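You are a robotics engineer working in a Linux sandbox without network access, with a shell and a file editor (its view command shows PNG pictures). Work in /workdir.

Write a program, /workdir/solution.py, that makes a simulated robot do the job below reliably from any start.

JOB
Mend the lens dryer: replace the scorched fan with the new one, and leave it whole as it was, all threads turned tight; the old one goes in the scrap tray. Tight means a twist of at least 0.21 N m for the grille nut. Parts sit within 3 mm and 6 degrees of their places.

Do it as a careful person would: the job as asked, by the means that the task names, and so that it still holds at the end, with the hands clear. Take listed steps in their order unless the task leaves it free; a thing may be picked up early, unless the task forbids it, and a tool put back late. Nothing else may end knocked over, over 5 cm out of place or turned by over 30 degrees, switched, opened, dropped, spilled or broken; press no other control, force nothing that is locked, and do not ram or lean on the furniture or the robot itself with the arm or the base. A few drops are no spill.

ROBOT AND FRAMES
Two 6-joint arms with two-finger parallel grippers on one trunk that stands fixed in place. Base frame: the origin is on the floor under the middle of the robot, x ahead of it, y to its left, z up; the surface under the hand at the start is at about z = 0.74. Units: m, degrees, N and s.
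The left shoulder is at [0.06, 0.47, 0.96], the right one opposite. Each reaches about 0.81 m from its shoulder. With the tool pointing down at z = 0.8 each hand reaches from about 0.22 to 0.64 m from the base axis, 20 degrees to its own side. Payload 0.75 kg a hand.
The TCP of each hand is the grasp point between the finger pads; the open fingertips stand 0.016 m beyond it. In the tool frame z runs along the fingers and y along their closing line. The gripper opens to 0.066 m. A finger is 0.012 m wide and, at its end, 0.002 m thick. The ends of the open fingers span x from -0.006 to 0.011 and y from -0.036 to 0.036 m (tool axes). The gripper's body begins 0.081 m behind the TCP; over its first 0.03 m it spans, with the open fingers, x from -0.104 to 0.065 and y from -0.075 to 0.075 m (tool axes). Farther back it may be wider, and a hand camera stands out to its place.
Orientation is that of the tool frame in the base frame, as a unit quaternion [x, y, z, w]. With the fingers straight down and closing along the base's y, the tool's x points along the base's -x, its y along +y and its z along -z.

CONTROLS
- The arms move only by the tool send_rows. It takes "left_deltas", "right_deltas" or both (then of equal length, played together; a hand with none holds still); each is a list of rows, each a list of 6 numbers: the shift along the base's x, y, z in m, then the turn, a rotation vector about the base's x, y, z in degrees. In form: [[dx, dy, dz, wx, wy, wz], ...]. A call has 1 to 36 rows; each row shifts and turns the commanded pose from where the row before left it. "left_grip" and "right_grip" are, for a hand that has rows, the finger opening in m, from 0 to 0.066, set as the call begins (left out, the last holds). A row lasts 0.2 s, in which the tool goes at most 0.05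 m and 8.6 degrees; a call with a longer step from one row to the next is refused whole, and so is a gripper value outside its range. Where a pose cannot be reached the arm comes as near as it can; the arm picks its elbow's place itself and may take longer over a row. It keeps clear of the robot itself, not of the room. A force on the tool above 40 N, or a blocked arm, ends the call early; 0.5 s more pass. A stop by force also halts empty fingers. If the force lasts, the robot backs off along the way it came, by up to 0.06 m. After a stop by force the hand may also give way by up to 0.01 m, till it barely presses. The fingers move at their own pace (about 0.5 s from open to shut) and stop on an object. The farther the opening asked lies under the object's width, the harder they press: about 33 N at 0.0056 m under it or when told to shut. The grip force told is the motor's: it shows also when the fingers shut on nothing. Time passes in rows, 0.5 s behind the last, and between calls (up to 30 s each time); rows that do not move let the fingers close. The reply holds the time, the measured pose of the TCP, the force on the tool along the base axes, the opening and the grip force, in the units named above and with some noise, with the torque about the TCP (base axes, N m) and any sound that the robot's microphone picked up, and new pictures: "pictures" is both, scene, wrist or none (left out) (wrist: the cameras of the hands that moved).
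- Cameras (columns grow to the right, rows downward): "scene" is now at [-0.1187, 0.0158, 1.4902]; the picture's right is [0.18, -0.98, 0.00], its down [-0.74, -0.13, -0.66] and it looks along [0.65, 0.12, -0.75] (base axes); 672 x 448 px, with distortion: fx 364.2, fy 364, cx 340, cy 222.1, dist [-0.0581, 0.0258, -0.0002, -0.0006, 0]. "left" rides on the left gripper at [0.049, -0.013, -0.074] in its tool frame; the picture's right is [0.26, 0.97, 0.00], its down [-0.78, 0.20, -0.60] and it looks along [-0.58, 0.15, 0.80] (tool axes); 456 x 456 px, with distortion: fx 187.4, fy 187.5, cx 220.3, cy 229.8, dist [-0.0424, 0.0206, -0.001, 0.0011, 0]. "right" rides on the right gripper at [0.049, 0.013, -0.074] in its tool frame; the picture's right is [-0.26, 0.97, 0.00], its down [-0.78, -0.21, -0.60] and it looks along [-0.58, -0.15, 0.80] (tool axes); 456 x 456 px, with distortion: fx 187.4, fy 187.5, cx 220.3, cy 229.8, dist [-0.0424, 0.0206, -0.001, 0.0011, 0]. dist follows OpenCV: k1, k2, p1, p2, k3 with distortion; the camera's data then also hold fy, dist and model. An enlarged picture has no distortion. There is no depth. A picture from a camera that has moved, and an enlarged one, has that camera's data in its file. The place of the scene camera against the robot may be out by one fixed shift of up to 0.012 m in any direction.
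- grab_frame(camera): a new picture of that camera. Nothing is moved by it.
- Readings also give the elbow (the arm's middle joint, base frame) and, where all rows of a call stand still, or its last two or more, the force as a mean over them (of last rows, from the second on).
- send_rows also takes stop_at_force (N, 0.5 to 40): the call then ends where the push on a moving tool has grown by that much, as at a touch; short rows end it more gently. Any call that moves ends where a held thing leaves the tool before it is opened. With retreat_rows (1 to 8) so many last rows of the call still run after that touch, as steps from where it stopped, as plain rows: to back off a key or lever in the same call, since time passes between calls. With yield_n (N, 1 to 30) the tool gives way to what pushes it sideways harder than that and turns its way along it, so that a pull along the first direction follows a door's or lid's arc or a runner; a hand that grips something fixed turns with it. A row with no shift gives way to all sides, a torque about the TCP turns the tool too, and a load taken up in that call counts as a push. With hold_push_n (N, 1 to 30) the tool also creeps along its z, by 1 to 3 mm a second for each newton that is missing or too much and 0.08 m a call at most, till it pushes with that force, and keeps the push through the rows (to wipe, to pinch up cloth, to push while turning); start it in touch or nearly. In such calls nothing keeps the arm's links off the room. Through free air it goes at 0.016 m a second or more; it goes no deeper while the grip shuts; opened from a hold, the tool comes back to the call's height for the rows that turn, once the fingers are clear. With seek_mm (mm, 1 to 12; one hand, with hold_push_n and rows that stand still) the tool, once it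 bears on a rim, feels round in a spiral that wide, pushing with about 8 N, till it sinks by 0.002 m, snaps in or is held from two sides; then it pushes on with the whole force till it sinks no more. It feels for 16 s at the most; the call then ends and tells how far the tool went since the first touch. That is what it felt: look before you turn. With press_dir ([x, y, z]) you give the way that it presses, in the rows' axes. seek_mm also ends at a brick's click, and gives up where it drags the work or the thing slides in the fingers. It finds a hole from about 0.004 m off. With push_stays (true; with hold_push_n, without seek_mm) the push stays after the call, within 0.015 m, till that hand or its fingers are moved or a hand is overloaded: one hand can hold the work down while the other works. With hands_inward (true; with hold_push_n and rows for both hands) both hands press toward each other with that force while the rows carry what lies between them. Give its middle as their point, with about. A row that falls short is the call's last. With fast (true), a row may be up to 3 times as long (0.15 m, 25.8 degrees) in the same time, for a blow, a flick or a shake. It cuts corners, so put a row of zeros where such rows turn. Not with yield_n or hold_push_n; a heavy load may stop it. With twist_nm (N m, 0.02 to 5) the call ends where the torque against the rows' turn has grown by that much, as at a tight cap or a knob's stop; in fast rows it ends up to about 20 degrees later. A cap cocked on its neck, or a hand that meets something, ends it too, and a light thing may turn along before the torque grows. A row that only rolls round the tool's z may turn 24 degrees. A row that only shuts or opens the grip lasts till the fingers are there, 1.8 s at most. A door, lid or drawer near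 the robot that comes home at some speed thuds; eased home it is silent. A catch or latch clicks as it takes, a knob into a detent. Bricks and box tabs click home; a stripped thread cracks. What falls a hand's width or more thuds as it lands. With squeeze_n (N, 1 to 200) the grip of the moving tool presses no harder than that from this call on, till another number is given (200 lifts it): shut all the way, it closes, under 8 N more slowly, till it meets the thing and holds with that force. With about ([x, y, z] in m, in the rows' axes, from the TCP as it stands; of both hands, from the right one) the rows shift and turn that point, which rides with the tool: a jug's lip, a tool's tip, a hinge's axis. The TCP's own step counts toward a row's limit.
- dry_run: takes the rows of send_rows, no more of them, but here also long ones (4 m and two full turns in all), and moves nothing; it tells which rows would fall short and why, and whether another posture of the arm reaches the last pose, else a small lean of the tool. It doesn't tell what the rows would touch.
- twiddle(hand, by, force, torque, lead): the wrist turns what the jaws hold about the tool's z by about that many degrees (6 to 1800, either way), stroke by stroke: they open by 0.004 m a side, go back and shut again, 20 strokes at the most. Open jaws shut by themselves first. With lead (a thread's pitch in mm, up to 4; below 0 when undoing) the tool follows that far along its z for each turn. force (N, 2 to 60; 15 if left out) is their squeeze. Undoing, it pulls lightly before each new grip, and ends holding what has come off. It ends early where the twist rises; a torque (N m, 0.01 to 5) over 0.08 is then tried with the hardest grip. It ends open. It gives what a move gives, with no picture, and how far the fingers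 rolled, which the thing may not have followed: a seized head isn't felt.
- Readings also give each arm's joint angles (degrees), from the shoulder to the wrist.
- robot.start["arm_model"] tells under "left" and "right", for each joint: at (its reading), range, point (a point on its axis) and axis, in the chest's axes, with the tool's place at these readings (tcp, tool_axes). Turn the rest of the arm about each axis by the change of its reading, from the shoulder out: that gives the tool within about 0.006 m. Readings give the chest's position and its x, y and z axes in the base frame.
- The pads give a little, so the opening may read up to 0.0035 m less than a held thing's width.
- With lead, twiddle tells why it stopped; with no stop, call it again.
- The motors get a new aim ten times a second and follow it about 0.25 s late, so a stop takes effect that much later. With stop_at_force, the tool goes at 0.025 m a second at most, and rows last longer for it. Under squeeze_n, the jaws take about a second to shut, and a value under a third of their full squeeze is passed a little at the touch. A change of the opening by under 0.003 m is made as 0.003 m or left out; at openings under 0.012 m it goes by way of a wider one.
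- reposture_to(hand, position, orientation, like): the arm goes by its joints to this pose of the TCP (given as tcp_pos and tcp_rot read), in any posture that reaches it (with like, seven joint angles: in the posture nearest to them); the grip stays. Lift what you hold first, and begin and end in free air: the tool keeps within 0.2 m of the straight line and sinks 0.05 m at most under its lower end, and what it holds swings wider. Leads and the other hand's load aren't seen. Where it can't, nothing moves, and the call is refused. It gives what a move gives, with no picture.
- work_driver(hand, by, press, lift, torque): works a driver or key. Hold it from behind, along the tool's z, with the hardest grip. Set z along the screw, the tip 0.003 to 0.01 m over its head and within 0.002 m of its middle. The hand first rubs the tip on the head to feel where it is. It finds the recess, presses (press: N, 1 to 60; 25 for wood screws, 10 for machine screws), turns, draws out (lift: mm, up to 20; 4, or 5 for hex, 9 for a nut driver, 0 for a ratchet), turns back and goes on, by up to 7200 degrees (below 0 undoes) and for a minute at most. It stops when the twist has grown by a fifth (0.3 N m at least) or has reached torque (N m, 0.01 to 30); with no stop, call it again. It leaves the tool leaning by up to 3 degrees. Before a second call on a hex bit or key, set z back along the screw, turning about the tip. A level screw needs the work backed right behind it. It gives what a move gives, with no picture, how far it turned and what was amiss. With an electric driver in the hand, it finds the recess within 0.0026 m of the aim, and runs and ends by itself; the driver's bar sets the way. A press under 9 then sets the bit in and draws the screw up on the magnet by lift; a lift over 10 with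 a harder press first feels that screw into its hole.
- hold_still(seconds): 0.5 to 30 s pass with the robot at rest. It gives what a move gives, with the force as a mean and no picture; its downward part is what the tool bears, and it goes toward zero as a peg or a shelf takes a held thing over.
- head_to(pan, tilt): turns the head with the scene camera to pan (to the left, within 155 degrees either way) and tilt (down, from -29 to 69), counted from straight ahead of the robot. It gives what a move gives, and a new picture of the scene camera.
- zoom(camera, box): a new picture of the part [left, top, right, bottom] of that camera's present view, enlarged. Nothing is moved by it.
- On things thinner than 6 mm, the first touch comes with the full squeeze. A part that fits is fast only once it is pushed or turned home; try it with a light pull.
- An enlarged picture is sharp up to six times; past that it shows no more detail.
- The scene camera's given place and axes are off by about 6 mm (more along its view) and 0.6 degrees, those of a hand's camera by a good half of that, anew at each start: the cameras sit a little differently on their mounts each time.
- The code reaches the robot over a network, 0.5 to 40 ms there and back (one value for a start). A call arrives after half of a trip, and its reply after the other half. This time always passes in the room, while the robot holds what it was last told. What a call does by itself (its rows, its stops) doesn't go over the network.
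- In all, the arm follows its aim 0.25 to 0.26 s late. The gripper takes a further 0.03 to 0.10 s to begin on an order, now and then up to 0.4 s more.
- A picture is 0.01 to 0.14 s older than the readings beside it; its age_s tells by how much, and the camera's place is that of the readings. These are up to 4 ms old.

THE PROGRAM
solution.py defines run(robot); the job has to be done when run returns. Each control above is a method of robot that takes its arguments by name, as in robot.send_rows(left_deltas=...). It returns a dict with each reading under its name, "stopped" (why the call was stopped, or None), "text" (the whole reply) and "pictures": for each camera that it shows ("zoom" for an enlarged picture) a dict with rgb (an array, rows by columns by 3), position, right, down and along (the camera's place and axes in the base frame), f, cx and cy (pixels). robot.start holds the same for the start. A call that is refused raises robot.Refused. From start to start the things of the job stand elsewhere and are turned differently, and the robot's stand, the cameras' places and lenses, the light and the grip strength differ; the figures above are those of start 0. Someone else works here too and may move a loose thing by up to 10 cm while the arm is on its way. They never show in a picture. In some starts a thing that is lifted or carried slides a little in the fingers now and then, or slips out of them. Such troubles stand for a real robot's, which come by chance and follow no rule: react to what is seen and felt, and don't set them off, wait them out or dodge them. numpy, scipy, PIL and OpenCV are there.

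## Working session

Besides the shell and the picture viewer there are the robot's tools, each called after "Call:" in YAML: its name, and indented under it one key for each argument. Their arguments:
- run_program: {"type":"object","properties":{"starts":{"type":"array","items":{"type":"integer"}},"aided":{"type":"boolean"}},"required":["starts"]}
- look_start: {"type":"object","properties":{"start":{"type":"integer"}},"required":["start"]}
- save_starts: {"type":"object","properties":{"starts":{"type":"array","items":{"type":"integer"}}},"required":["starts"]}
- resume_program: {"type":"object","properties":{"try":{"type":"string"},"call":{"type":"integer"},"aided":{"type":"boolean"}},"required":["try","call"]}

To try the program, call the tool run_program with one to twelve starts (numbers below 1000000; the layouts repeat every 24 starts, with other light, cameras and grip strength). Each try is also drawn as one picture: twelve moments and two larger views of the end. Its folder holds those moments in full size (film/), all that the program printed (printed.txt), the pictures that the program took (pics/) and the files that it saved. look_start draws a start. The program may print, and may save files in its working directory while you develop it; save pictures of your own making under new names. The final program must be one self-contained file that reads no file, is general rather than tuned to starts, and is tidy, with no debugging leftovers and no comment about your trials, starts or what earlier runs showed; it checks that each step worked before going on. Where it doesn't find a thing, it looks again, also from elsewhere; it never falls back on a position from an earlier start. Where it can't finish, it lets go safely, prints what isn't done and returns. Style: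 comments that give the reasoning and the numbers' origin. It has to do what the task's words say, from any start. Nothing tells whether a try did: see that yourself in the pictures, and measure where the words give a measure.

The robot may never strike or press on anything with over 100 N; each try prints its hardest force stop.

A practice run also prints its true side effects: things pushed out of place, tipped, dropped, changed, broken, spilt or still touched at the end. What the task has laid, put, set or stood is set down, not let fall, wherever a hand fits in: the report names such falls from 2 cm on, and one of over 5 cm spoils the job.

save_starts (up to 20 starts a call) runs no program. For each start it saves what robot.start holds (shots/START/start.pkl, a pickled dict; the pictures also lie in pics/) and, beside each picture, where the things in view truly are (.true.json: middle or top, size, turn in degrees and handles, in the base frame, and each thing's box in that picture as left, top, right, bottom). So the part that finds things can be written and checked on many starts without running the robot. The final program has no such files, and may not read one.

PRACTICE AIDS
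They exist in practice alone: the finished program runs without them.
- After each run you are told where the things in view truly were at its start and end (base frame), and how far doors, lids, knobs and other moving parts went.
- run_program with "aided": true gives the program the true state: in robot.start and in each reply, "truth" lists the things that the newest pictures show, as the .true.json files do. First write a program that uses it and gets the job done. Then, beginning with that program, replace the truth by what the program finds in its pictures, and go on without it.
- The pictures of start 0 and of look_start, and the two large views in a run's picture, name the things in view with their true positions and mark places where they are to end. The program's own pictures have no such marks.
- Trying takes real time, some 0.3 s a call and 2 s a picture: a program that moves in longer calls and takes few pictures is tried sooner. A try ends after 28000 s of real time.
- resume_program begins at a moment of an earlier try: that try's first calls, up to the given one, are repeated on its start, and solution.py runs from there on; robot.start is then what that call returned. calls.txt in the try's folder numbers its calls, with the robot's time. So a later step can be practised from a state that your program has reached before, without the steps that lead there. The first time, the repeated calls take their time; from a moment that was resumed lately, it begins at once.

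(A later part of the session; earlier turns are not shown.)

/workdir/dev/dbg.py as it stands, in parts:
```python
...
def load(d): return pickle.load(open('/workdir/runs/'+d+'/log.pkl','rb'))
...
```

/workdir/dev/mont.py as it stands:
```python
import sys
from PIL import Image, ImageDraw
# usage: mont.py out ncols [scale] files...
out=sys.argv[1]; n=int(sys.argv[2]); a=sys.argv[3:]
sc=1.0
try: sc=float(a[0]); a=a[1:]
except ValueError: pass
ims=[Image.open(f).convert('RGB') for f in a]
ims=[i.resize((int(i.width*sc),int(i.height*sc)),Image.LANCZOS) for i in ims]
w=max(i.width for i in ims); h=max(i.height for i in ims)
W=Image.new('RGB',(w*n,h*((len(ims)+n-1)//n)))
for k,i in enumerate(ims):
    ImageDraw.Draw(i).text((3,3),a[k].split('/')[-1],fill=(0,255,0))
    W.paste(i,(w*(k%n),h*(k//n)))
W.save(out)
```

View /workdir/start0/pics/000_scene.png

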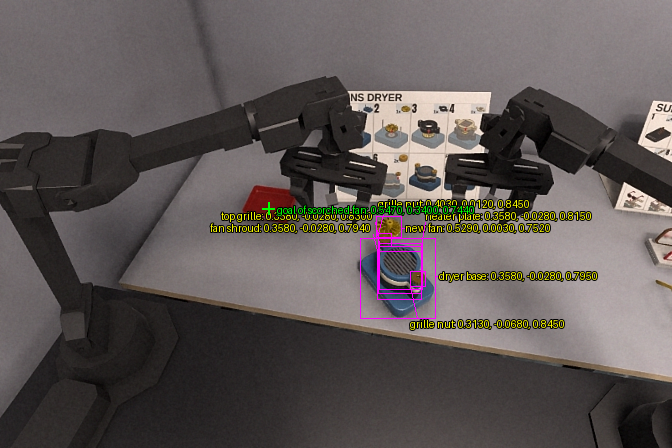

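```bash
cd /workdir; for d in runs/*; do echo $d; ls $d/pics | grep png | tr '\n' ' ' | cut -c1-900; echo; done; cat runs/003_start0/calls.txt | cut -c1-200 | head -30
```

```text
runs/003_start0
000_left.png 000_right.png 000_scene.png 001_scene.png 002_scene.png 

runs/004_start13
000_left.png 000_right.png 000_scene.png 001_scene.png 002_scene.png 003_zoom.png 004_zoom.png 005_zoom.png 006_zoom.png 007_zoom.png 008_zoom.png 009_zoom.png 010_zoom.png 011_zoom.png 

runs/005_start13
000_left.png 000_right.png 000_scene.png 002_scene.png 005_right.png 007_zoom.png 010_right.png 011_zoom.png 014_right.png 015_zoom.png 016_right.png 018_right.png 019_right.png 020_right.png 021_right.png 022_right.png 023_right.png 024_right.png 026_right.png 027_right.png 028_right.png 029_right.png 030_right.png 031_right.png 032_right.png 034_right.png 035_right.png 036_right.png 037_right.png 038_right.png 039_right.png 040_right.png 042_right.png 043_right.png 044_right.png 045_right.png 046_right.png 047_right.png 048_right.png 050_right.png 051_right.png 052_zoom.png 053_right.png 054_zoom.png 055_right.png 056_zoom.png 057_zoom.png 

runs/006_start23
000_left.png 000_right.png 000_scene.png 002_left.png 004_zoom.png 005_left.png 006_zoom.png 007_left.png 008_zoom.png 009_left.png 010_zoom.png 011_left.png 012_zoom.png 015_right.png 016_zoom.png 017_right.png 018_zoom.png 019_right.png 020_zoom.png 021_right.png 022_zoom.png 023_right.png 024_zoom.png 030_zoom.png 032_zoom.png 034_zoom.png 036_zoom.png 038_zoom.png 040_zoom.png 042_zoom.png 045_zoom.png 047_zoom.png 049_zoom.png 051_zoom.png 053_zoom.png 055_zoom.png 057_zoom.png 060_zoom.png 062_zoom.png 064_zoom.png 066_zoom.png 068_zoom.png 070_zoom.png 072_zoom.png 075_zoom.png 077_zoom.png 079_zoom.png 081_zoom.png 083_zoom.png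 085_zoom.png 087_zoom.png 090_zoom.png 092_zoom.png 094_zoom.png 096_zoom.png 098_zoom.png 100_zoom.png 102_zoom.png 105_zoom.png 107_zoom.png 109_zoom.png 111_zoom.png 113_zoom.png 115_zoom.png 117_zoom.png 120_zoom.png 122_zoom.png 124_zoom.png 126_zoom.

runs/006_start5
000_left.png 000_right.png 000_scene.png 002_left.png 004_zoom.png 005_left.png 006_zoom.png 007_left.png 008_zoom.png 009_left.png 010_zoom.png 011_left.png 012_zoom.png 015_right.png 016_zoom.png 017_right.png 018_zoom.png 019_right.png 020_zoom.png 021_right.png 022_zoom.png 023_right.png 024_zoom.png 030_zoom.png 032_zoom.png 034_zoom.png 036_zoom.png 038_zoom.png 040_zoom.png 042_zoom.png 045_zoom.png 047_zoom.png 049_zoom.png 051_zoom.png 053_zoom.png 055_zoom.png 057_zoom.png 059_zoom.png 062_zoom.png 064_zoom.png 066_zoom.png 068_zoom.png 070_zoom.png 072_zoom.png 074_zoom.png 077_zoom.png 079_zoom.png 081_zoom.png 083_zoom.png 085_zoom.png 087_zoom.png 089_zoom.png 092_zoom.png 094_zoom.png 096_zoom.png 098_zoom.png 100_zoom.png 102_zoom.png 104_zoom.png 107_zoom.png 109_zoom.png 111_zoom.png 113_zoom.png 115_zoom.png 117_zoom.png 119_zoom.png 122_zoom.png 124_zoom.png 126_zoom.

runs/007_start1
000_left.png 000_right.png 000_scene.png 004_right.png 010_right.png 017_right.png 024_right.png 031_right.png 038_right.png 046_right.png 052_right.png 060_right.png 066_right.png 073_right.png 079_right.png 087_left.png 093_left.png 099_left.png 106_left.png 111_left.png 118_left.png 124_left.png 129_left.png 135_left.png 141_left.png 147_left.png 153_left.png 

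runs/007_start12
000_left.png 000_right.png 000_scene.png 004_right.png 010_right.png 017_right.png 025_right.png 031_right.png 038_right.png 045_right.png 053_right.png 060_right.png 066_right.png 073_right.png 079_right.png 087_left.png 093_left.png 099_left.png 105_left.png 111_left.png 117_left.png 123_left.png 129_left.png 135_left.png 141_left.png 147_left.png 152_left.png 

runs/008_start12
000_left.png 000_right.png 000_scene.png 

1 3.0 s send_rows
2 4.1 s head_to
```

```bash
cd /workdir; python3 -c "
import pickle,json
s=pickle.load(open('shots/0/start.pkl','rb'))
print(s.keys()); print(s['arm_model'])
import glob
print(open(glob.glob('shots/0/pics/*scene*.true.json')[0]).read()[:3000])
"; cat dev/summ.py; python3 dev/summ.py | cut -c1-200
```

```text
dict_keys(['stopped', 'text', 'time', 'left_tcp_pos', 'left_tcp_rot', 'left_contact_force', 'left_torque', 'left_width', 'left_gripper_force', 'left_joint angles', 'left_elbow', 'right_tcp_pos', 'right_tcp_rot', 'right_contact_force', 'right_torque', 'right_width', 'right_gripper_force', 'right_joint angles', 'right_elbow', 'chest position', 'chest axes', 'head pan, tilt', 'pictures', 'arm_model'])
{'left': {'at': [60.12, 13.83, 0.0, 71.06, 0.01, 96.42, 59.94], 'range': [[-175.0, 175.0], [-104.0, 70.0], [0.0, 0.0], [2.0, 178.0], [-175.0, 175.0], [-105.0, 126.0], [-175.0, 175.0]], 'point': [[0.06, 0.47, -0.048], [0.06, 0.47, 0.0], [0.06, 0.47, 0.0], [0.1245, 0.3577, 0.2771], [0.2238, 0.185, 0.2949], [0.2734, 0.0986, 0.3038], [0.2722, 0.1007, 0.1991]], 'axis': [[0.0, 0.0, -1.0], [0.8671, 0.4982, 0.0], [0.0, 0.0, 0.0], [0.8671, 0.4982, 0.0], [-0.4962, 0.8636, -0.0891], [0.8671, 0.4982, -0.0001], [0.0114, -0.0197, 0.9997]], 'slides': [False, False, False, False, False, False, False], 'tcp': [0.2712, 0.1025, 0.1041],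 'tool_axes': [[-0.9999, 0.0023, 0.0107], [0.0026, 0.9998, 0.0196], [-0.0107, 0.0197, -0.9998]]}, 'right': {'at': [51.13, 12.85, 0.0, 74.7, 0.12, 93.51, 50.81], 'range': [[-175.0, 175.0], [-104.0, 70.0], [0.0, 0.0], [2.0, 178.0], [-175.0, 175.0], [-105.0, 126.0], [-175.0, 175.0]], 'point': [[0.06, -0.47, -0.0481], [0.06, -0.47, 0.0], [0.06, -0.47, 0.0], [0.1383, -0.3728, 0.2792], [0.2637, -0.2173, 0.2878], [0.3264, -0.1395, 0.292], [0.325, -0.1409, 0.1873]], 'axis': [[0.0, 0.0, 1.0], [-0.7786, 0.6276, 0.0], [0.0, 0.0, 0.0], [-0.7786, 0.6276, 0.0], [0.627, 0.7779, 0.0426], [-0.7786, 0.6275, 0.0021], [-0.0133, -0.0132, -0.9998]], 'slides': [False, False, False, False, False, False, False], 'tcp': [0.3238, -0.1421, 0.0923], 'tool_axes': [[-0.9999, -0.0048, 0.0125], [-0.005, 0.9999, -0.0131], [-0.0125, -0.0131, -0.9998]]}}
{"time_s": 0.0, "things": [{"name": "dryer base", "centre": [0.358, -0.028, 0.795], "size": [0.164, 0.112, 0.111], "yaw": -138.0, "tilt": 0, "foot_top_z": [0.74, 0.851], "box": [360, 238, 435, 318]}, {"name": "new fan", "centre": [0.529, 0.003, 0.752], "size": [0.066, 0.066, 0.025], "yaw": -34.0, "tilt": 0, "foot_top_z": [0.74, 0.765], "box": [376, 216, 401, 237]}, {"name": "fan shroud", "centre": [0.358, -0.028, 0.794], "size": [0.144, 0.092, 0.028], "yaw": -138.0, "tilt": 0, "foot_top_z": [0.78, 0.808], "box": [377, 251, 421, 299]}, {"name": "heater plate", "centre": [0.358, -0.028, 0.815], "size": [0.144, 0.092, 0.015], "yaw": -138.0, "tilt": 0, "foot_top_z": [0.808, 0.823], "box": [378, 246, 421, 293]}, {"name": "top grille", "centre": [0.358, -0.028, 0.83], "size": [0.144, 0.092, 0.015], "yaw": -138.0, "tilt": 0, "foot_top_z": [0.823, 0.838], "box": [379, 243, 422, 289]}, {"name": "grille nut", "centre": [0.403, 0.012, 0.845], "size": [0.029, 0.029, 0.015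], "yaw": -138.0, "tilt": 0, "foot_top_z": [0.838, 0.853], "box": [378, 233, 391, 246]}, {"name": "grille nut", "centre": [0.313, -0.068, 0.845], "size": [0.029, 0.029, 0.015], "yaw": -138.0, "tilt": 0, "foot_top_z": [0.838, 0.853], "box": [410, 271, 425, 286]}, {"name": "scrap", "top": [0.547, 0.34, 0.744], "size": [0.124, 0.104], "yaw": -90.0}]}
import json,pickle,numpy as np
from PIL import Image
for s in range(24):
    th={}
    for c in ['scene','left','right']:
        for t in json.load(open(f'shots/{s}/pics/000_{c}.true.json'))['things']:
            th[(t['name'],tuple(t.get('centre',t.get('top'))))]=t
    st=pickle.load(open(f'shots/{s}/start.pkl','rb'))
    print('==',s,st['left_tcp_pos'],st['right_tcp_pos'],st['head pan, tilt'],st['pictures']['scene']['position'],st['pictures']['scene']['f'],st['pictures']['left']['f'],st['chest position'])
    for k,t in th.items(): print('   ',k,t['size'],t['yaw'],t.get('foot_top_z'))
for g in range(4):
    W=Image.new('RGB',(672*3,448*2))
    for i in range(6):
        st=pickle.load(open(f'shots/{g*6+i}/start.pkl','rb'))
        W.paste(Image.fromarray(st['pictures']['scene']['rgb']),(672*(i%3),448*(i//3)))
    W.save(f'dev/sc{g}.png')
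== 0 [0.2711, 0.1024, 1.0641] [0.324, -0.1422, 1.0523] [10.1, 48.9] [-0.1187  0.0158  1.4902] 364.2 187.4 [-0.0002, -0.0001, 0.96]
    ('dryer base', (0.358, -0.028, 0.795)) [0.164, 0.112, 0.111] -138.0 [0.74, 0.851]
    ('new fan', (0.529, 0.003, 0.752)) [0.066, 0.066, 0.025] -34.0 [0.74, 0.765]
    ('fan shroud', (0.358, -0.028, 0.794)) [0.144, 0.092, 0.028] -138.0 [0.78, 0.808]
    ('heater plate', (0.358, -0.028, 0.815)) [0.144, 0.092, 0.015] -138.0 [0.808, 0.823]
    ('top grille', (0.358, -0.028, 0.83)) [0.144, 0.092, 0.015] -138.0 [0.823, 0.838]
    ('grille nut', (0.403, 0.012, 0.845)) [0.029, 0.029, 0.015] -138.0 [0.838, 0.853]
    ('grille nut', (0.313, -0.068, 0.845)) [0.029, 0.029, 0.015] -138.0 [0.838, 0.853]
    ('scrap', (0.547, 0.34, 0.744)) [0.124, 0.104] -90.0 None
== 1 [0.319, 0.154, 1.0602] [0.3377, -0.1004, 0.9784] [13.0, 45.1] [-0.1155  0.0211  1.4963] 327.2 187.4 [-0.0, -0.0001, 0.9601]
    ('dryer base', (0.383, -0.014, 0.795)) [0.164, 0.112, 0.111] -78.0 [0.74, 0.851]
    ('new fan', (0.449, -0.264, 0.752)) [0.066, 0.066, 0.025] 122.0 [0.74, 0.765]
    ('fan shroud', (0.383, -0.014, 0.794)) [0.144, 0.092, 0.028] -78.0 [0.78, 0.808]
    ('heater plate', (0.383, -0.014, 0.815)) [0.144, 0.092, 0.015] -78.0 [0.808, 0.823]
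    ('top grille', (0.383, -0.014, 0.83)) [0.144, 0.092, 0.015] -78.0 [0.823, 0.838]
    ('grille nut', (0.371, 0.045, 0.845)) [0.029, 0.029, 0.015] -78.0 [0.838, 0.853]
    ('grille nut', (0.396, -0.073, 0.845)) [0.029, 0.029, 0.015] -78.0 [0.838, 0.853]
    ('scrap', (0.497, 0.34, 0.744)) [0.124, 0.104] -90.0 None
    ('scrap tray', (0.497, 0.34, 0.752)) [0.13, 0.11, 0.025] -90.0 [0.74, 0.765]
    ('leaflet', (0.712, 0.03, 0.873)) [0.42, 0.193, 0.265] -86.0 [0.74, 1.005]
== 2 [0.3589, 0.2147, 1.0577] [0.2782, -0.076, 1.065] [22.2, 65.1] [-0.144   0.0258  1.4677] 265.9 187.4 [-0.0, -0.0, 0.96]
    ('dryer base', (0.339, 0.016, 0.795)) [0.164, 0.112, 0.111] -118.0 [0.74, 0.851]
    ('new fan', (0.37, -0.16, 0.752)) [0.066, 0.066, 0.025] 104.0 [0.74, 0.765]
    ('fan shroud', (0.339, 0.016, 0.794)) [0.144, 0.092, 0.028] -118.0 [0.78, 0.808]
    ('heater plate', (0.339, 0.016, 0.815)) [0.144, 0.092, 0.015] -118.0 [0.808, 0.823]
    ('top grille', (0.339, 0.016, 0.83)) [0.144, 0.092, 0.015] -118.0 [0.823, 0.838]
    ('grille nut', (0.367, 0.07, 0.845)) [0.029, 0.029, 0.015] -118.0 [0.838, 0.853]
    ('grille nut', (0.311, -0.037, 0.845)) [0.029, 0.029, 0.015] -118.0 [0.838, 0.853]
    ('scrap', (0.497, 0.34, 0.744)) [0.124, 0.104] -90.0 None
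    ('scrap tray', (0.497, 0.34, 0.752)) [0.13, 0.11, 0.025] -90.0 [0.74, 0.765]
== 3 [0.3376, 0.1047, 1.0146] [0.3686, -0.196, 1.0168] [19.4, 53.0] [-0.127   0.0282  1.4839] 300.8 187.4 [-0.0, -0.0002, 0.9599]
    ('dryer base', (0.422, -0.058, 0.795)) [0.164, 0.112, 0.111] -60.0 [0.74, 0.851]
    ('new fan', (0.311, -0.232, 0.752)) [0.066, 0.066, 0.025] 2.0 [0.74, 0.765]
    ('fan shroud', (0.422, -0.058, 0.794)) [0.144, 0.092, 0.028] -60.0 [0.78, 0.808]
    ('heater plate', (0.422, -0.058, 0.815)) [0.144, 0.092, 0.015] -60.0 [0.808, 0.823]
    ('top grille', (0.422, -0.058, 0.83)) [0.144, 0.092, 0.015] -60.0 [0.823, 0.838]
    ('grille nut', (0.392, -0.006, 0.845)) [0.029, 0.029, 0.015] -60.0 [0.838, 0.853]
    ('grille nut', (0.453, -0.11, 0.845)) [0.029, 0.029, 0.015] -60.0 [0.838, 0.853]
    ('scrap', (0.547, 0.34, 0.744)) [0.124, 0.104] -90.0 None
    ('scrap tray', (0.547, 0.34, 0.752)) [0.13, 0.11, 0.025] -90.0 [0.74, 0.765]
== 4 [0.3579, 0.2688, 1.0904] [0.3478, -0.0511, 0.9768] [-3.9, 48.7] [-0.1173 -0.0061  1.4904] 365.8 187.4 [0.0001, -0.0001, 0.9599]
    ('dryer base', (0.365, 0.044, 0.795)) [0.164, 0.112, 0.111] -126.0 [0.74, 0.851]
    ('new fan', (0.283, -0.293, 0.752)) [0.066, 0.066, 0.025] -113.0 [0.74, 0.765]
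    ('fan shroud', (0.365, 0.044, 0.794)) [0.144, 0.092, 0.028] -126.0 [0.78, 0.808]
    ('heater plate', (0.365, 0.044, 0.815)) [0.144, 0.092, 0.015] -126.0 [0.808, 0.823]
    ('top grille', (0.365, 0.044, 0.83)) [0.144, 0.092, 0.015] -126.0 [0.823, 0.838]
    ('grille nut', (0.4, 0.092, 0.845)) [0.029, 0.029, 0.015] -126.0 [0.838, 0.853]
    ('grille nut', (0.329, -0.005, 0.845)) [0.029, 0.029, 0.015] -126.0 [0.838, 0.853]
    ('scrap', (0.447, 0.34, 0.744)) [0.124, 0.104] -90.0 None
    ('leaflet', (0.634, -0.148, 0.873)) [0.42, 0.193, 0.265] -105.0 [0.74, 1.005]
    ('scrap tray', (0.447, 0.34, 0.752)) [0.13, 0.11, 0.025] -90.0 [0.74, 0.765]
== 5 [0.3472, 0.2333, 1.0884] [0.3471, -0.0558, 1.0] [12.7, 63.0] [-0.1375  0.0157  1.4703] 320.6 187.4 [-0.0001, 0.0, 0.9596]
    ('dryer base', (0.34, 0.012, 0.795)) [0.164, 0.112, 0.111] -79.0 [0.74, 0.851]
    ('new fan', (0.401, -0.159, 0.752)) [0.066, 0.066, 0.025] 111.0 [0.74, 0.765]
    ('fan shroud', (0.34, 0.012, 0.794)) [0.144, 0.092, 0.028] -79.0 [0.78, 0.808]
    ('heater plate', (0.34, 0.012, 0.815)) [0.144, 0.092, 0.015] -79.0 [0.808, 0.823]
    ('top grille', (0.34, 0.012, 0.83)) [0.144, 0.092, 0.015] -79.0 [0.823, 0.838]
    ('grille nut', (0.328, 0.071, 0.845)) [0.029, 0.029, 0.015] -79.0 [0.838, 0.853]
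    ('grille nut', (0.352, -0.047, 0.845)) [0.029, 0.029, 0.015] -79.0 [0.838, 0.853]
    ('scrap', (0.497, 0.39, 0.744)) [0.124, 0.104] -90.0 None
    ('leaflet', (0.65, 0.039, 0.873)) [0.42, 0.193, 0.265] -99.0 [0.74, 1.005]
    ('scrap tray', (0.497, 0.39, 0.752)) [0.13, 0.11, 0.025] -90.0 [0.74, 0.765]
== 6 [0.3292, 0.1302, 1.0494] [0.3675, -0.1983, 0.9993] [-14.6, 41.7] [-0.113  -0.0245  1.502 ] 265.0 187.4 [-0.0001, 0.0001, 0.9599]
    ('dryer base', (0.39, -0.041, 0.795)) [0.164, 0.112, 0.111] -67.0 [0.74, 0.851]
    ('new fan', (0.555, -0.311, 0.752)) [0.066, 0.066, 0.025] 147.0 [0.74, 0.765]
    ('fan shroud', (0.39, -0.041, 0.794)) [0.144, 0.092, 0.028] -67.0 [0.78, 0.808]
    ('heater plate', (0.39, -0.041, 0.815)) [0.144, 0.092, 0.015] -67.0 [0.808, 0.823]
    ('top grille', (0.39, -0.041, 0.83)) [0.144, 0.092, 0.015] -67.0 [0.823, 0.838]
    ('grille nut', (0.367, 0.014, 0.845)) [0.029, 0.029, 0.015] -67.0 [0.838, 0.853]
    ('grille nut', (0.413, -0.096, 0.845)) [0.029, 0.029, 0.015] -67.0 [0.838, 0.853]
    ('scrap', (0.547, 0.34, 0.744)) [0.124, 0.104] -90.0 None
    ('leaflet', (0.663, -0.02, 0.873)) [0.42, 0.193, 0.265] -82.0 [0.74, 1.005]
    ('scrap tray', (0.547, 0.34, 0.752)) [0.13, 0.11, 0.025] -90.0 [0.74, 0.765]
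== 7 [0.3102, 0.1706, 1.0823] [0.3397, -0.0919, 0.9779] [-3.2, 44.9] [-0.1132 -0.0052  1.4966] 318.7 187.4 [0.0, -0.0, 0.96]
    ('dryer base', (0.423, 0.018, 0.795)) [0.164, 0.112, 0.111] -139.0 [0.74, 0.851]
    ('new fan', (0.287, -0.202, 0.752)) [0.066, 0.066, 0.025] 55.0 [0.74, 0.765]
    ('fan shroud', (0.423, 0.019, 0.794)) [0.144, 0.092, 0.028] -139.0 [0.78, 0.808]
    ('heater plate', (0.423, 0.019, 0.815)) [0.144, 0.092, 0.015] -139.0 [0.808, 0.823]
    ('top grille', (0.423, 0.019, 0.83)) [0.144, 0.092, 0.015] -139.0 [0.823, 0.838]
    ('grille nut', (0.469, 0.057, 0.845)) [0.029, 0.029, 0.015] -139.0 [0.838, 0.853]
    ('grille nut', (0.378, -0.021, 0.845)) [0.029, 0.029, 0.015] -139.0 [0.838, 0.853]
    ('scrap', (0.497, 0.34, 0.744)) [0.124, 0.104] -90.0 None
    ('leaflet', (0.684, -0.035, 0.873)) [0.42, 0.193, 0.265] -81.0 [0.74, 1.005]
    ('scrap tray', (0.497, 0.34, 0.752)) [0.13, 0.11, 0.025] -90.0 [0.74, 0.765]
== 8 [0.3616, 0.2095, 1.0315] [0.2818, -0.0583, 1.0508] [13.2, 51.0] [-0.1221  0.0198  1.4869] 298.0 187.4 [0.0001, -0.0, 0.9598]
    ('dryer base', (0.377, 0.014, 0.795)) [0.164, 0.112, 0.111] -157.0 [0.74, 0.851]
    ('new fan', (0.358, -0.192, 0.752)) [0.066, 0.066, 0.025] -127.0 [0.74, 0.765]
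    ('fan shroud', (0.377, 0.014, 0.794)) [0.144, 0.092, 0.028] -157.0 [0.78, 0.808]
    ('heater plate', (0.377, 0.014, 0.815)) [0.144, 0.092, 0.015] -157.0 [0.808, 0.823]
    ('top grille', (0.377, 0.014, 0.83)) [0.144, 0.092, 0.015] -157.0 [0.823, 0.838]
    ('grille nut', (0.432, 0.038, 0.845)) [0.029, 0.029, 0.015] -157.0 [0.838, 0.853]
    ('grille nut', (0.322, -0.01, 0.845)) [0.029, 0.029, 0.015] -157.0 [0.838, 0.853]
    ('scrap', (0.447, 0.34, 0.744)) [0.124, 0.104] -90.0 None
    ('scrap tray', (0.447, 0.34, 0.752)) [0.13, 0.11, 0.025] -90.0 [0.74, 0.765]
    ('leaflet', (0.665, -0.035, 0.873)) [0.42, 0.193, 0.265] -86.0 [0.74, 1.005]
== 9 [0.3067, 0.1783, 1.0621] [0.3467, -0.0609, 1.0097] [-1.5, 44.9] [-0.1129 -0.0026  1.4966] 278.9 187.4 [0.0001, 0.0001, 0.9601]
    ('dryer base', (0.347, 0.027, 0.795)) [0.164, 0.112, 0.111] -64.0 [0.74, 0.851]
    ('new fan', (0.399, -0.129, 0.752)) [0.066, 0.066, 0.025] 159.0 [0.74, 0.765]
    ('fan shroud', (0.347, 0.027, 0.794)) [0.144, 0.092, 0.028] -64.0 [0.78, 0.808]
    ('heater plate', (0.347, 0.027, 0.815)) [0.144, 0.092, 0.015] -64.0 [0.808, 0.823]
    ('top grille', (0.347, 0.027, 0.83)) [0.144, 0.092, 0.015] -64.0 [0.823, 0.838]
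    ('grille nut', (0.321, 0.081, 0.845)) [0.029, 0.029, 0.015] -64.0 [0.838, 0.853]
    ('grille nut', (0.374, -0.026, 0.845)) [0.029, 0.029, 0.015] -64.0 [0.838, 0.853]
    ('scrap', (0.447, 0.34, 0.744)) [0.124, 0.104] -90.0 None
    ('leaflet', (0.638, -0.095, 0.873)) [0.42, 0.193, 0.265] -76.0 [0.74, 1.005]
    ('scrap tray', (0.447, 0.34, 0.752)) [0.13, 0.11, 0.025] -90.0 [0.74, 0.765]
== 10 [0.3826, 0.2652, 1.0196] [0.2811, -0.0636, 1.0611] [-2.6, 42.5] [-0.1107 -0.0044  1.5005] 351.8 187.4 [-0.0002, 0.0001, 0.9599]
    ('dryer base', (0.4, 0.002, 0.795)) [0.164, 0.112, 0.111] -82.0 [0.74, 0.851]
    ('new fan', (0.44, -0.212, 0.752)) [0.066, 0.066, 0.025] 48.0 [0.74, 0.765]
    ('fan shroud', (0.4, 0.002, 0.794)) [0.144, 0.092, 0.028] -82.0 [0.78, 0.808]
    ('heater plate', (0.4, 0.002, 0.815)) [0.144, 0.092, 0.015] -82.0 [0.808, 0.823]
    ('top grille', (0.4, 0.002, 0.83)) [0.144, 0.092, 0.015] -82.0 [0.823, 0.838]
    ('grille nut', (0.392, 0.061, 0.845)) [0.029, 0.029, 0.015] -82.0 [0.838, 0.853]
    ('grille nut', (0.408, -0.058, 0.845)) [0.029, 0.029, 0.015] -82.0 [0.838, 0.853]
    ('scrap', (0.447, 0.34, 0.744)) [0.124, 0.104] -90.0 None
    ('scrap tray', (0.447, 0.34, 0.752)) [0.13, 0.11, 0.025] -90.0 [0.74, 0.765]
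    ('leaflet', (0.665, -0.002, 0.873)) [0.42, 0.193, 0.265] -104.0 [0.74, 1.005]
== 11 [0.2996, 0.1887, 1.1076] [0.3239, -0.1402, 1.0351] [-7.6, 44.6] [-0.1134 -0.0125  1.4972] 269.4 187.4 [-0.0002, 0.0, 0.9601]
    ('dryer base', (0.407, -0.012, 0.795)) [0.164, 0.112, 0.111] -120.0 [0.74, 0.851]
    ('new fan', (0.316, -0.21, 0.752)) [0.066, 0.066, 0.025] 75.0 [0.74, 0.765]
    ('fan shroud', (0.406, -0.012, 0.794)) [0.144, 0.092, 0.028] -120.0 [0.78, 0.808]
    ('heater plate', (0.406, -0.012, 0.815)) [0.144, 0.092, 0.015] -120.0 [0.808, 0.823]
    ('top grille', (0.406, -0.012, 0.83)) [0.144, 0.092, 0.015] -120.0 [0.823, 0.838]
    ('grille nut', (0.437, 0.039, 0.845)) [0.029, 0.029, 0.015] -120.0 [0.838, 0.853]
    ('grille nut', (0.376, -0.064, 0.845)) [0.029, 0.029, 0.015] -120.0 [0.838, 0.853]
    ('scrap', (0.447, 0.34, 0.744)) [0.124, 0.104] -90.0 None
    ('leaflet', (0.641, -0.036, 0.873)) [0.42, 0.193, 0.265] -97.0 [0.74, 1.005]
    ('scrap tray', (0.447, 0.34, 0.752)) [0.13, 0.11, 0.025] -90.0 [0.74, 0.765]
== 12 [0.2985, 0.1915, 1.0858] [0.3388, -0.0959, 0.9782] [11.8, 61.0] [-0.1344  0.0152  1.4728] 316.3 187.4 [-0.0001, -0.0001, 0.96]
    ('dryer base', (0.384, 0.031, 0.795)) [0.164, 0.112, 0.111] -126.0 [0.74, 0.851]
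    ('new fan', (0.301, -0.157, 0.752)) [0.066, 0.066, 0.025] 135.0 [0.74, 0.765]
    ('fan shroud', (0.383, 0.031, 0.794)) [0.144, 0.092, 0.028] -126.0 [0.78, 0.808]
    ('heater plate', (0.383, 0.031, 0.815)) [0.144, 0.092, 0.015] -126.0 [0.808, 0.823]
    ('top grille', (0.383, 0.031, 0.83)) [0.144, 0.092, 0.015] -126.0 [0.823, 0.838]
    ('grille nut', (0.419, 0.079, 0.845)) [0.029, 0.029, 0.015] -126.0 [0.838, 0.853]
    ('grille nut', (0.348, -0.018, 0.845)) [0.029, 0.029, 0.015] -126.0 [0.838, 0.853]
    ('scrap', (0.497, 0.34, 0.744)) [0.124, 0.104] -90.0 None
    ('leaflet', (0.695, 0.015, 0.873)) [0.42, 0.193, 0.265] -105.0 [0.74, 1.005]
    ('scrap tray', (0.497, 0.34, 0.752)) [0.13, 0.11, 0.025] -90.0 [0.74, 0.765]
== 13 [0.3297, 0.2572, 1.0592] [0.3496, -0.0332, 0.9773] [12.6, 58.6] [-0.1313  0.0169  1.476 ] 331.2 187.4 [-0.0001, 0.0, 0.9598]
    ('dryer base', (0.336, 0.055, 0.795)) [0.164, 0.112, 0.111] -79.0 [0.74, 0.851]
    ('new fan', (0.273, -0.283, 0.752)) [0.066, 0.066, 0.025] -73.0 [0.74, 0.765]
    ('fan shroud', (0.335, 0.055, 0.794)) [0.144, 0.092, 0.028] -79.0 [0.78, 0.808]
    ('heater plate', (0.335, 0.055, 0.815)) [0.144, 0.092, 0.015] -79.0 [0.808, 0.823]
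    ('top grille', (0.335, 0.055, 0.83)) [0.144, 0.092, 0.015] -79.0 [0.823, 0.838]
    ('grille nut', (0.324, 0.114, 0.845)) [0.029, 0.029, 0.015] -79.0 [0.838, 0.853]
    ('grille nut', (0.347, -0.004, 0.845)) [0.029, 0.029, 0.015] -79.0 [0.838, 0.853]
    ('scrap', (0.447, 0.34, 0.744)) [0.124, 0.104] -90.0 None
    ('leaflet', (0.573, -0.042, 0.873)) [0.42, 0.193, 0.265] -98.0 [0.74, 1.005]
    ('scrap tray', (0.447, 0.34, 0.752)) [0.13, 0.11, 0.025] -90.0 [0.74, 0.765]
== 14 [0.3537, 0.3041, 1.0798] [0.3505, -0.0268, 1.0089] [12.0, 49.9] [-0.1204  0.0184  1.4886] 346.9 187.4 [0.0, 0.0, 0.9599]
    ('dryer base', (0.322, 0.099, 0.795)) [0.164, 0.112, 0.111] -96.0 [0.74, 0.851]
    ('new fan', (0.33, -0.154, 0.752)) [0.066, 0.066, 0.025] 177.0 [0.74, 0.765]
    ('fan shroud', (0.322, 0.099, 0.794)) [0.144, 0.092, 0.028] -96.0 [0.78, 0.808]
    ('heater plate', (0.322, 0.099, 0.815)) [0.144, 0.092, 0.015] -96.0 [0.808, 0.823]
    ('top grille', (0.322, 0.099, 0.83)) [0.144, 0.092, 0.015] -96.0 [0.823, 0.838]
    ('grille nut', (0.328, 0.158, 0.845)) [0.029, 0.029, 0.015] -96.0 [0.838, 0.853]
    ('grille nut', (0.315, 0.039, 0.845)) [0.029, 0.029, 0.015] -96.0 [0.838, 0.853]
    ('scrap', (0.447, 0.34, 0.744)) [0.124, 0.104] -90.0 None
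    ('leaflet', (0.621, -0.153, 0.873)) [0.42, 0.193, 0.265] -81.0 [0.74, 1.005]
    ('scrap tray', (0.447, 0.34, 0.752)) [0.13, 0.11, 0.025] -90.0 [0.74, 0.765]
== 15 [0.3442, 0.2363, 1.0029] [0.3498, -0.0302, 0.9768] [1.7, 51.3] [-0.12    0.0026  1.4865] 275.6 187.4 [0.0001, 0.0, 0.96]
    ('dryer base', (0.37, 0.061, 0.795)) [0.164, 0.112, 0.111] -84.0 [0.74, 0.851]
    ('new fan', (0.336, -0.239, 0.752)) [0.066, 0.066, 0.025] 49.0 [0.74, 0.765]
    ('fan shroud', (0.37, 0.061, 0.794)) [0.144, 0.092, 0.028] -84.0 [0.78, 0.808]
    ('heater plate', (0.37, 0.061, 0.815)) [0.144, 0.092, 0.015] -84.0 [0.808, 0.823]
    ('top grille', (0.37, 0.061, 0.83)) [0.144, 0.092, 0.015] -84.0 [0.823, 0.838]
    ('grille nut', (0.364, 0.121, 0.845)) [0.029, 0.029, 0.015] -84.0 [0.838, 0.853]
    ('grille nut', (0.376, 0.002, 0.845)) [0.029, 0.029, 0.015] -84.0 [0.838, 0.853]
    ('scrap', (0.447, 0.34, 0.744)) [0.124, 0.104] -90.0 None
    ('scrap tray', (0.447, 0.34, 0.752)) [0.13, 0.11, 0.025] -90.0 [0.74, 0.765]
    ('leaflet', (0.632, -0.167, 0.873)) [0.42, 0.193, 0.265] -84.0 [0.74, 1.005]
== 16 [0.314, 0.1643, 1.0361] [0.3437, -0.0764, 1.0205] [2.8, 51.5] [-0.1203  0.0042  1.4862] 290.5 187.4 [0.0002, -0.0, 0.96]
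    ('dryer base', (0.392, 0.02, 0.795)) [0.164, 0.112, 0.111] -31.0 [0.74, 0.851]
    ('new fan', (0.449, -0.188, 0.752)) [0.066, 0.066, 0.025] -114.0 [0.74, 0.765]
    ('fan shroud', (0.392, 0.019, 0.794)) [0.144, 0.092, 0.028] -31.0 [0.78, 0.808]
    ('heater plate', (0.392, 0.019, 0.815)) [0.144, 0.092, 0.015] -31.0 [0.808, 0.823]
    ('top grille', (0.392, 0.019, 0.83)) [0.144, 0.092, 0.015] -31.0 [0.823, 0.838]
    ('grille nut', (0.341, 0.05, 0.845)) [0.029, 0.029, 0.015] -31.0 [0.838, 0.853]
    ('grille nut', (0.444, -0.011, 0.845)) [0.029, 0.029, 0.015] -31.0 [0.838, 0.853]
    ('scrap', (0.497, 0.34, 0.744)) [0.124, 0.104] -90.0 None
    ('scrap tray', (0.497, 0.34, 0.752)) [0.13, 0.11, 0.025] -90.0 [0.74, 0.765]
    ('leaflet', (0.694, -0.146, 0.873)) [0.42, 0.193, 0.265] -87.0 [0.74, 1.005]
== 17 [0.3666, 0.3299, 1.0666] [0.3439, -0.0744, 0.9775] [15.0, 45.9] [-0.1171  0.024   1.495 ] 313.3 187.4 [0.0, 0.0002, 0.9597]
    ('dryer base', (0.364, 0.061, 0.795)) [0.164, 0.112, 0.111] -117.0 [0.74, 0.851]
    ('new fan', (0.321, -0.242, 0.752)) [0.066, 0.066, 0.025] 171.0 [0.74, 0.765]
    ('fan shroud', (0.364, 0.062, 0.794)) [0.144, 0.092, 0.028] -117.0 [0.78, 0.808]
    ('heater plate', (0.364, 0.062, 0.815)) [0.144, 0.092, 0.015] -117.0 [0.808, 0.823]
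    ('top grille', (0.364, 0.062, 0.83)) [0.144, 0.092, 0.015] -117.0 [0.823, 0.838]
    ('grille nut', (0.391, 0.115, 0.845)) [0.029, 0.029, 0.015] -117.0 [0.838, 0.853]
    ('grille nut', (0.337, 0.008, 0.845)) [0.029, 0.029, 0.015] -117.0 [0.838, 0.853]
    ('scrap', (0.447, 0.34, 0.744)) [0.124, 0.104] -90.0 None
    ('scrap tray', (0.447, 0.34, 0.752)) [0.13, 0.11, 0.025] -90.0 [0.74, 0.765]
    ('leaflet', (0.65, -0.03, 0.873)) [0.42, 0.193, 0.265] -79.0 [0.74, 1.005]
== 18 [0.3419, 0.2414, 1.097] [0.2825, -0.0577, 1.0553] [14.4, 59.0] [-0.1324  0.019   1.4753] 301.6 187.4 [0.0001, -0.0002, 0.9599]
    ('dryer base', (0.397, 0.038, 0.795)) [0.164, 0.112, 0.111] -80.0 [0.74, 0.851]
    ('new fan', (0.495, -0.118, 0.752)) [0.066, 0.066, 0.025] -167.0 [0.74, 0.765]
    ('fan shroud', (0.397, 0.038, 0.794)) [0.144, 0.092, 0.028] -80.0 [0.78, 0.808]
    ('heater plate', (0.397, 0.038, 0.815)) [0.144, 0.092, 0.015] -80.0 [0.808, 0.823]
    ('top grille', (0.397, 0.038, 0.83)) [0.144, 0.092, 0.015] -80.0 [0.823, 0.838]
    ('grille nut', (0.386, 0.097, 0.845)) [0.029, 0.029, 0.015] -80.0 [0.838, 0.853]
    ('grille nut', (0.407, -0.021, 0.845)) [0.029, 0.029, 0.015] -80.0 [0.838, 0.853]
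    ('scrap', (0.547, 0.34, 0.744)) [0.124, 0.104] -90.0 None
    ('scrap tray', (0.547, 0.34, 0.752)) [0.13, 0.11, 0.025] -90.0 [0.74, 0.765]
== 19 [0.3384, 0.247, 1.0981] [0.3462, -0.0592, 0.9774] [22.4, 54.1] [-0.1297  0.0318  1.4823] 356.0 187.4 [0.0, 0.0, 0.96]
    ('dryer base', (0.363, 0.058, 0.795)) [0.164, 0.112, 0.111] -71.0 [0.74, 0.851]
    ('new fan', (0.433, -0.128, 0.752)) [0.066, 0.066, 0.025] 128.0 [0.74, 0.765]
    ('fan shroud', (0.362, 0.058, 0.794)) [0.144, 0.092, 0.028] -71.0 [0.78, 0.808]
    ('heater plate', (0.362, 0.058, 0.815)) [0.144, 0.092, 0.015] -71.0 [0.808, 0.823]
    ('top grille', (0.362, 0.058, 0.83)) [0.144, 0.092, 0.015] -71.0 [0.823, 0.838]
    ('grille nut', (0.343, 0.115, 0.845)) [0.029, 0.029, 0.015] -71.0 [0.838, 0.853]
    ('grille nut', (0.382, 0.001, 0.845)) [0.029, 0.029, 0.015] -71.0 [0.838, 0.853]
    ('scrap', (0.497, 0.34, 0.744)) [0.124, 0.104] -90.0 None
    ('leaflet', (0.664, 0.021, 0.873)) [0.42, 0.193, 0.265] -107.0 [0.74, 1.005]
    ('scrap tray', (0.497, 0.34, 0.752)) [0.13, 0.11, 0.025] -90.0 [0.74, 0.765]
== 20 [0.3945, 0.3829, 1.0922] [0.3497, -0.0329, 0.9775] [22.3, 52.8] [-0.1282  0.0324  1.4842] 282.7 187.4 [-0.0, 0.0002, 0.96]
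    ('dryer base', (0.385, 0.099, 0.795)) [0.164, 0.112, 0.111] -91.0 [0.74, 0.851]
    ('new fan', (0.379, -0.097, 0.752)) [0.066, 0.066, 0.025] 154.0 [0.74, 0.765]
    ('fan shroud', (0.385, 0.099, 0.794)) [0.144, 0.092, 0.028] -91.0 [0.78, 0.808]
    ('heater plate', (0.385, 0.099, 0.815)) [0.144, 0.092, 0.015] -91.0 [0.808, 0.823]
    ('top grille', (0.385, 0.099, 0.83)) [0.144, 0.092, 0.015] -91.0 [0.823, 0.838]
    ('grille nut', (0.386, 0.159, 0.845)) [0.029, 0.029, 0.015] -91.0 [0.838, 0.853]
    ('grille nut', (0.384, 0.039, 0.845)) [0.029, 0.029, 0.015] -91.0 [0.838, 0.853]
    ('scrap', (0.447, 0.34, 0.744)) [0.124, 0.104] -90.0 None
    ('leaflet', (0.633, 0.023, 0.873)) [0.42, 0.193, 0.265] -80.0 [0.74, 1.005]
    ('scrap tray', (0.447, 0.34, 0.752)) [0.13, 0.11, 0.025] -90.0 [0.74, 0.765]
== 21 [0.3205, 0.1511, 1.0317] [0.3255, -0.1366, 1.0123] [-0.7, 46.8] [-1.1500e-01 -1.1000e-03  1.4935e+00] 347.4 187.4 [0.0, -0.0, 0.96]
    ('dryer base', (0.38, -0.003, 0.795)) [0.164, 0.112, 0.111] -63.0 [0.74, 0.851]
    ('new fan', (0.44, -0.214, 0.752)) [0.066, 0.066, 0.025] 66.0 [0.74, 0.765]
    ('fan shroud', (0.379, -0.003, 0.794)) [0.144, 0.092, 0.028] -63.0 [0.78, 0.808]
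    ('heater plate', (0.379, -0.003, 0.815)) [0.144, 0.092, 0.015] -63.0 [0.808, 0.823]
    ('top grille', (0.379, -0.003, 0.83)) [0.144, 0.092, 0.015] -63.0 [0.823, 0.838]
    ('grille nut', (0.352, 0.051, 0.845)) [0.029, 0.029, 0.015] -63.0 [0.838, 0.853]
    ('grille nut', (0.407, -0.056, 0.845)) [0.029, 0.029, 0.015] -63.0 [0.838, 0.853]
    ('scrap', (0.547, 0.34, 0.744)) [0.124, 0.104] -90.0 None
    ('leaflet', (0.672, -0.077, 0.873)) [0.42, 0.193, 0.265] -103.0 [0.74, 1.005]
    ('scrap tray', (0.547, 0.34, 0.752)) [0.13, 0.11, 0.025] -90.0 [0.74, 0.765]
== 22 [0.4135, 0.248, 1.0243] [0.282, -0.0592, 1.0581] [-7.4, 62.4] [-0.1355 -0.0093  1.471 ] 265.7 187.4 [-0.0, -0.0001, 0.9601]
    ('dryer base', (0.352, 0.048, 0.795)) [0.164, 0.112, 0.111] -30.0 [0.74, 0.851]
    ('new fan', (0.401, -0.313, 0.752)) [0.066, 0.066, 0.025] 42.0 [0.74, 0.765]
    ('fan shroud', (0.352, 0.048, 0.794)) [0.144, 0.092, 0.028] -30.0 [0.78, 0.808]
    ('heater plate', (0.352, 0.048, 0.815)) [0.144, 0.092, 0.015] -30.0 [0.808, 0.823]
    ('top grille', (0.352, 0.048, 0.83)) [0.144, 0.092, 0.015] -30.0 [0.823, 0.838]
    ('grille nut', (0.3, 0.078, 0.845)) [0.029, 0.029, 0.015] -30.0 [0.838, 0.853]
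    ('grille nut', (0.404, 0.018, 0.845)) [0.029, 0.029, 0.015] -30.0 [0.838, 0.853]
    ('scrap', (0.447, 0.34, 0.744)) [0.124, 0.104] -90.0 None
    ('scrap tray', (0.447, 0.34, 0.752)) [0.13, 0.11, 0.025] -90.0 [0.74, 0.765]
    ('leaflet', (0.581, 0.022, 0.873)) [0.42, 0.193, 0.265] -85.0 [0.74, 1.005]
== 23 [0.3101, 0.1701, 1.066] [0.3367, -0.1033, 1.0282] [3.7, 62.0] [-0.1343  0.0046  1.4715] 357.3 187.4 [0.0, 0.0, 0.9599]
    ('dryer base', (0.366, -0.024, 0.795)) [0.164, 0.112, 0.111] -70.0 [0.74, 0.851]
    ('new fan', (0.5, -0.299, 0.752)) [0.066, 0.066, 0.025] -39.0 [0.74, 0.765]
    ('fan shroud', (0.366, -0.024, 0.794)) [0.144, 0.092, 0.028] -70.0 [0.78, 0.808]
    ('heater plate', (0.366, -0.024, 0.815)) [0.144, 0.092, 0.015] -70.0 [0.808, 0.823]
    ('top grille', (0.366, -0.024, 0.83)) [0.144, 0.092, 0.015] -70.0 [0.823, 0.838]
    ('grille nut', (0.345, 0.032, 0.845)) [0.029, 0.029, 0.015] -70.0 [0.838, 0.853]
    ('grille nut', (0.387, -0.08, 0.845)) [0.029, 0.029, 0.015] -70.0 [0.838, 0.853]
    ('scrap', (0.547, 0.34, 0.744)) [0.124, 0.104] -90.0 None
    ('scrap tray', (0.547, 0.34, 0.752)) [0.13, 0.11, 0.025] -90.0 [0.74, 0.765]
    ('leaflet', (0.737, -0.027, 0.873)) [0.42, 0.193, 0.265] -85.0 [0.74, 1.005]
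```

```bash
cd /workdir; python3 dev/mont.py dev/m.png 3 0.8 runs/004_start13/pics/00[3-9]_zoom.png runs/004_start13/pics/01[01]_zoom.png
```

```text
(no output)
```

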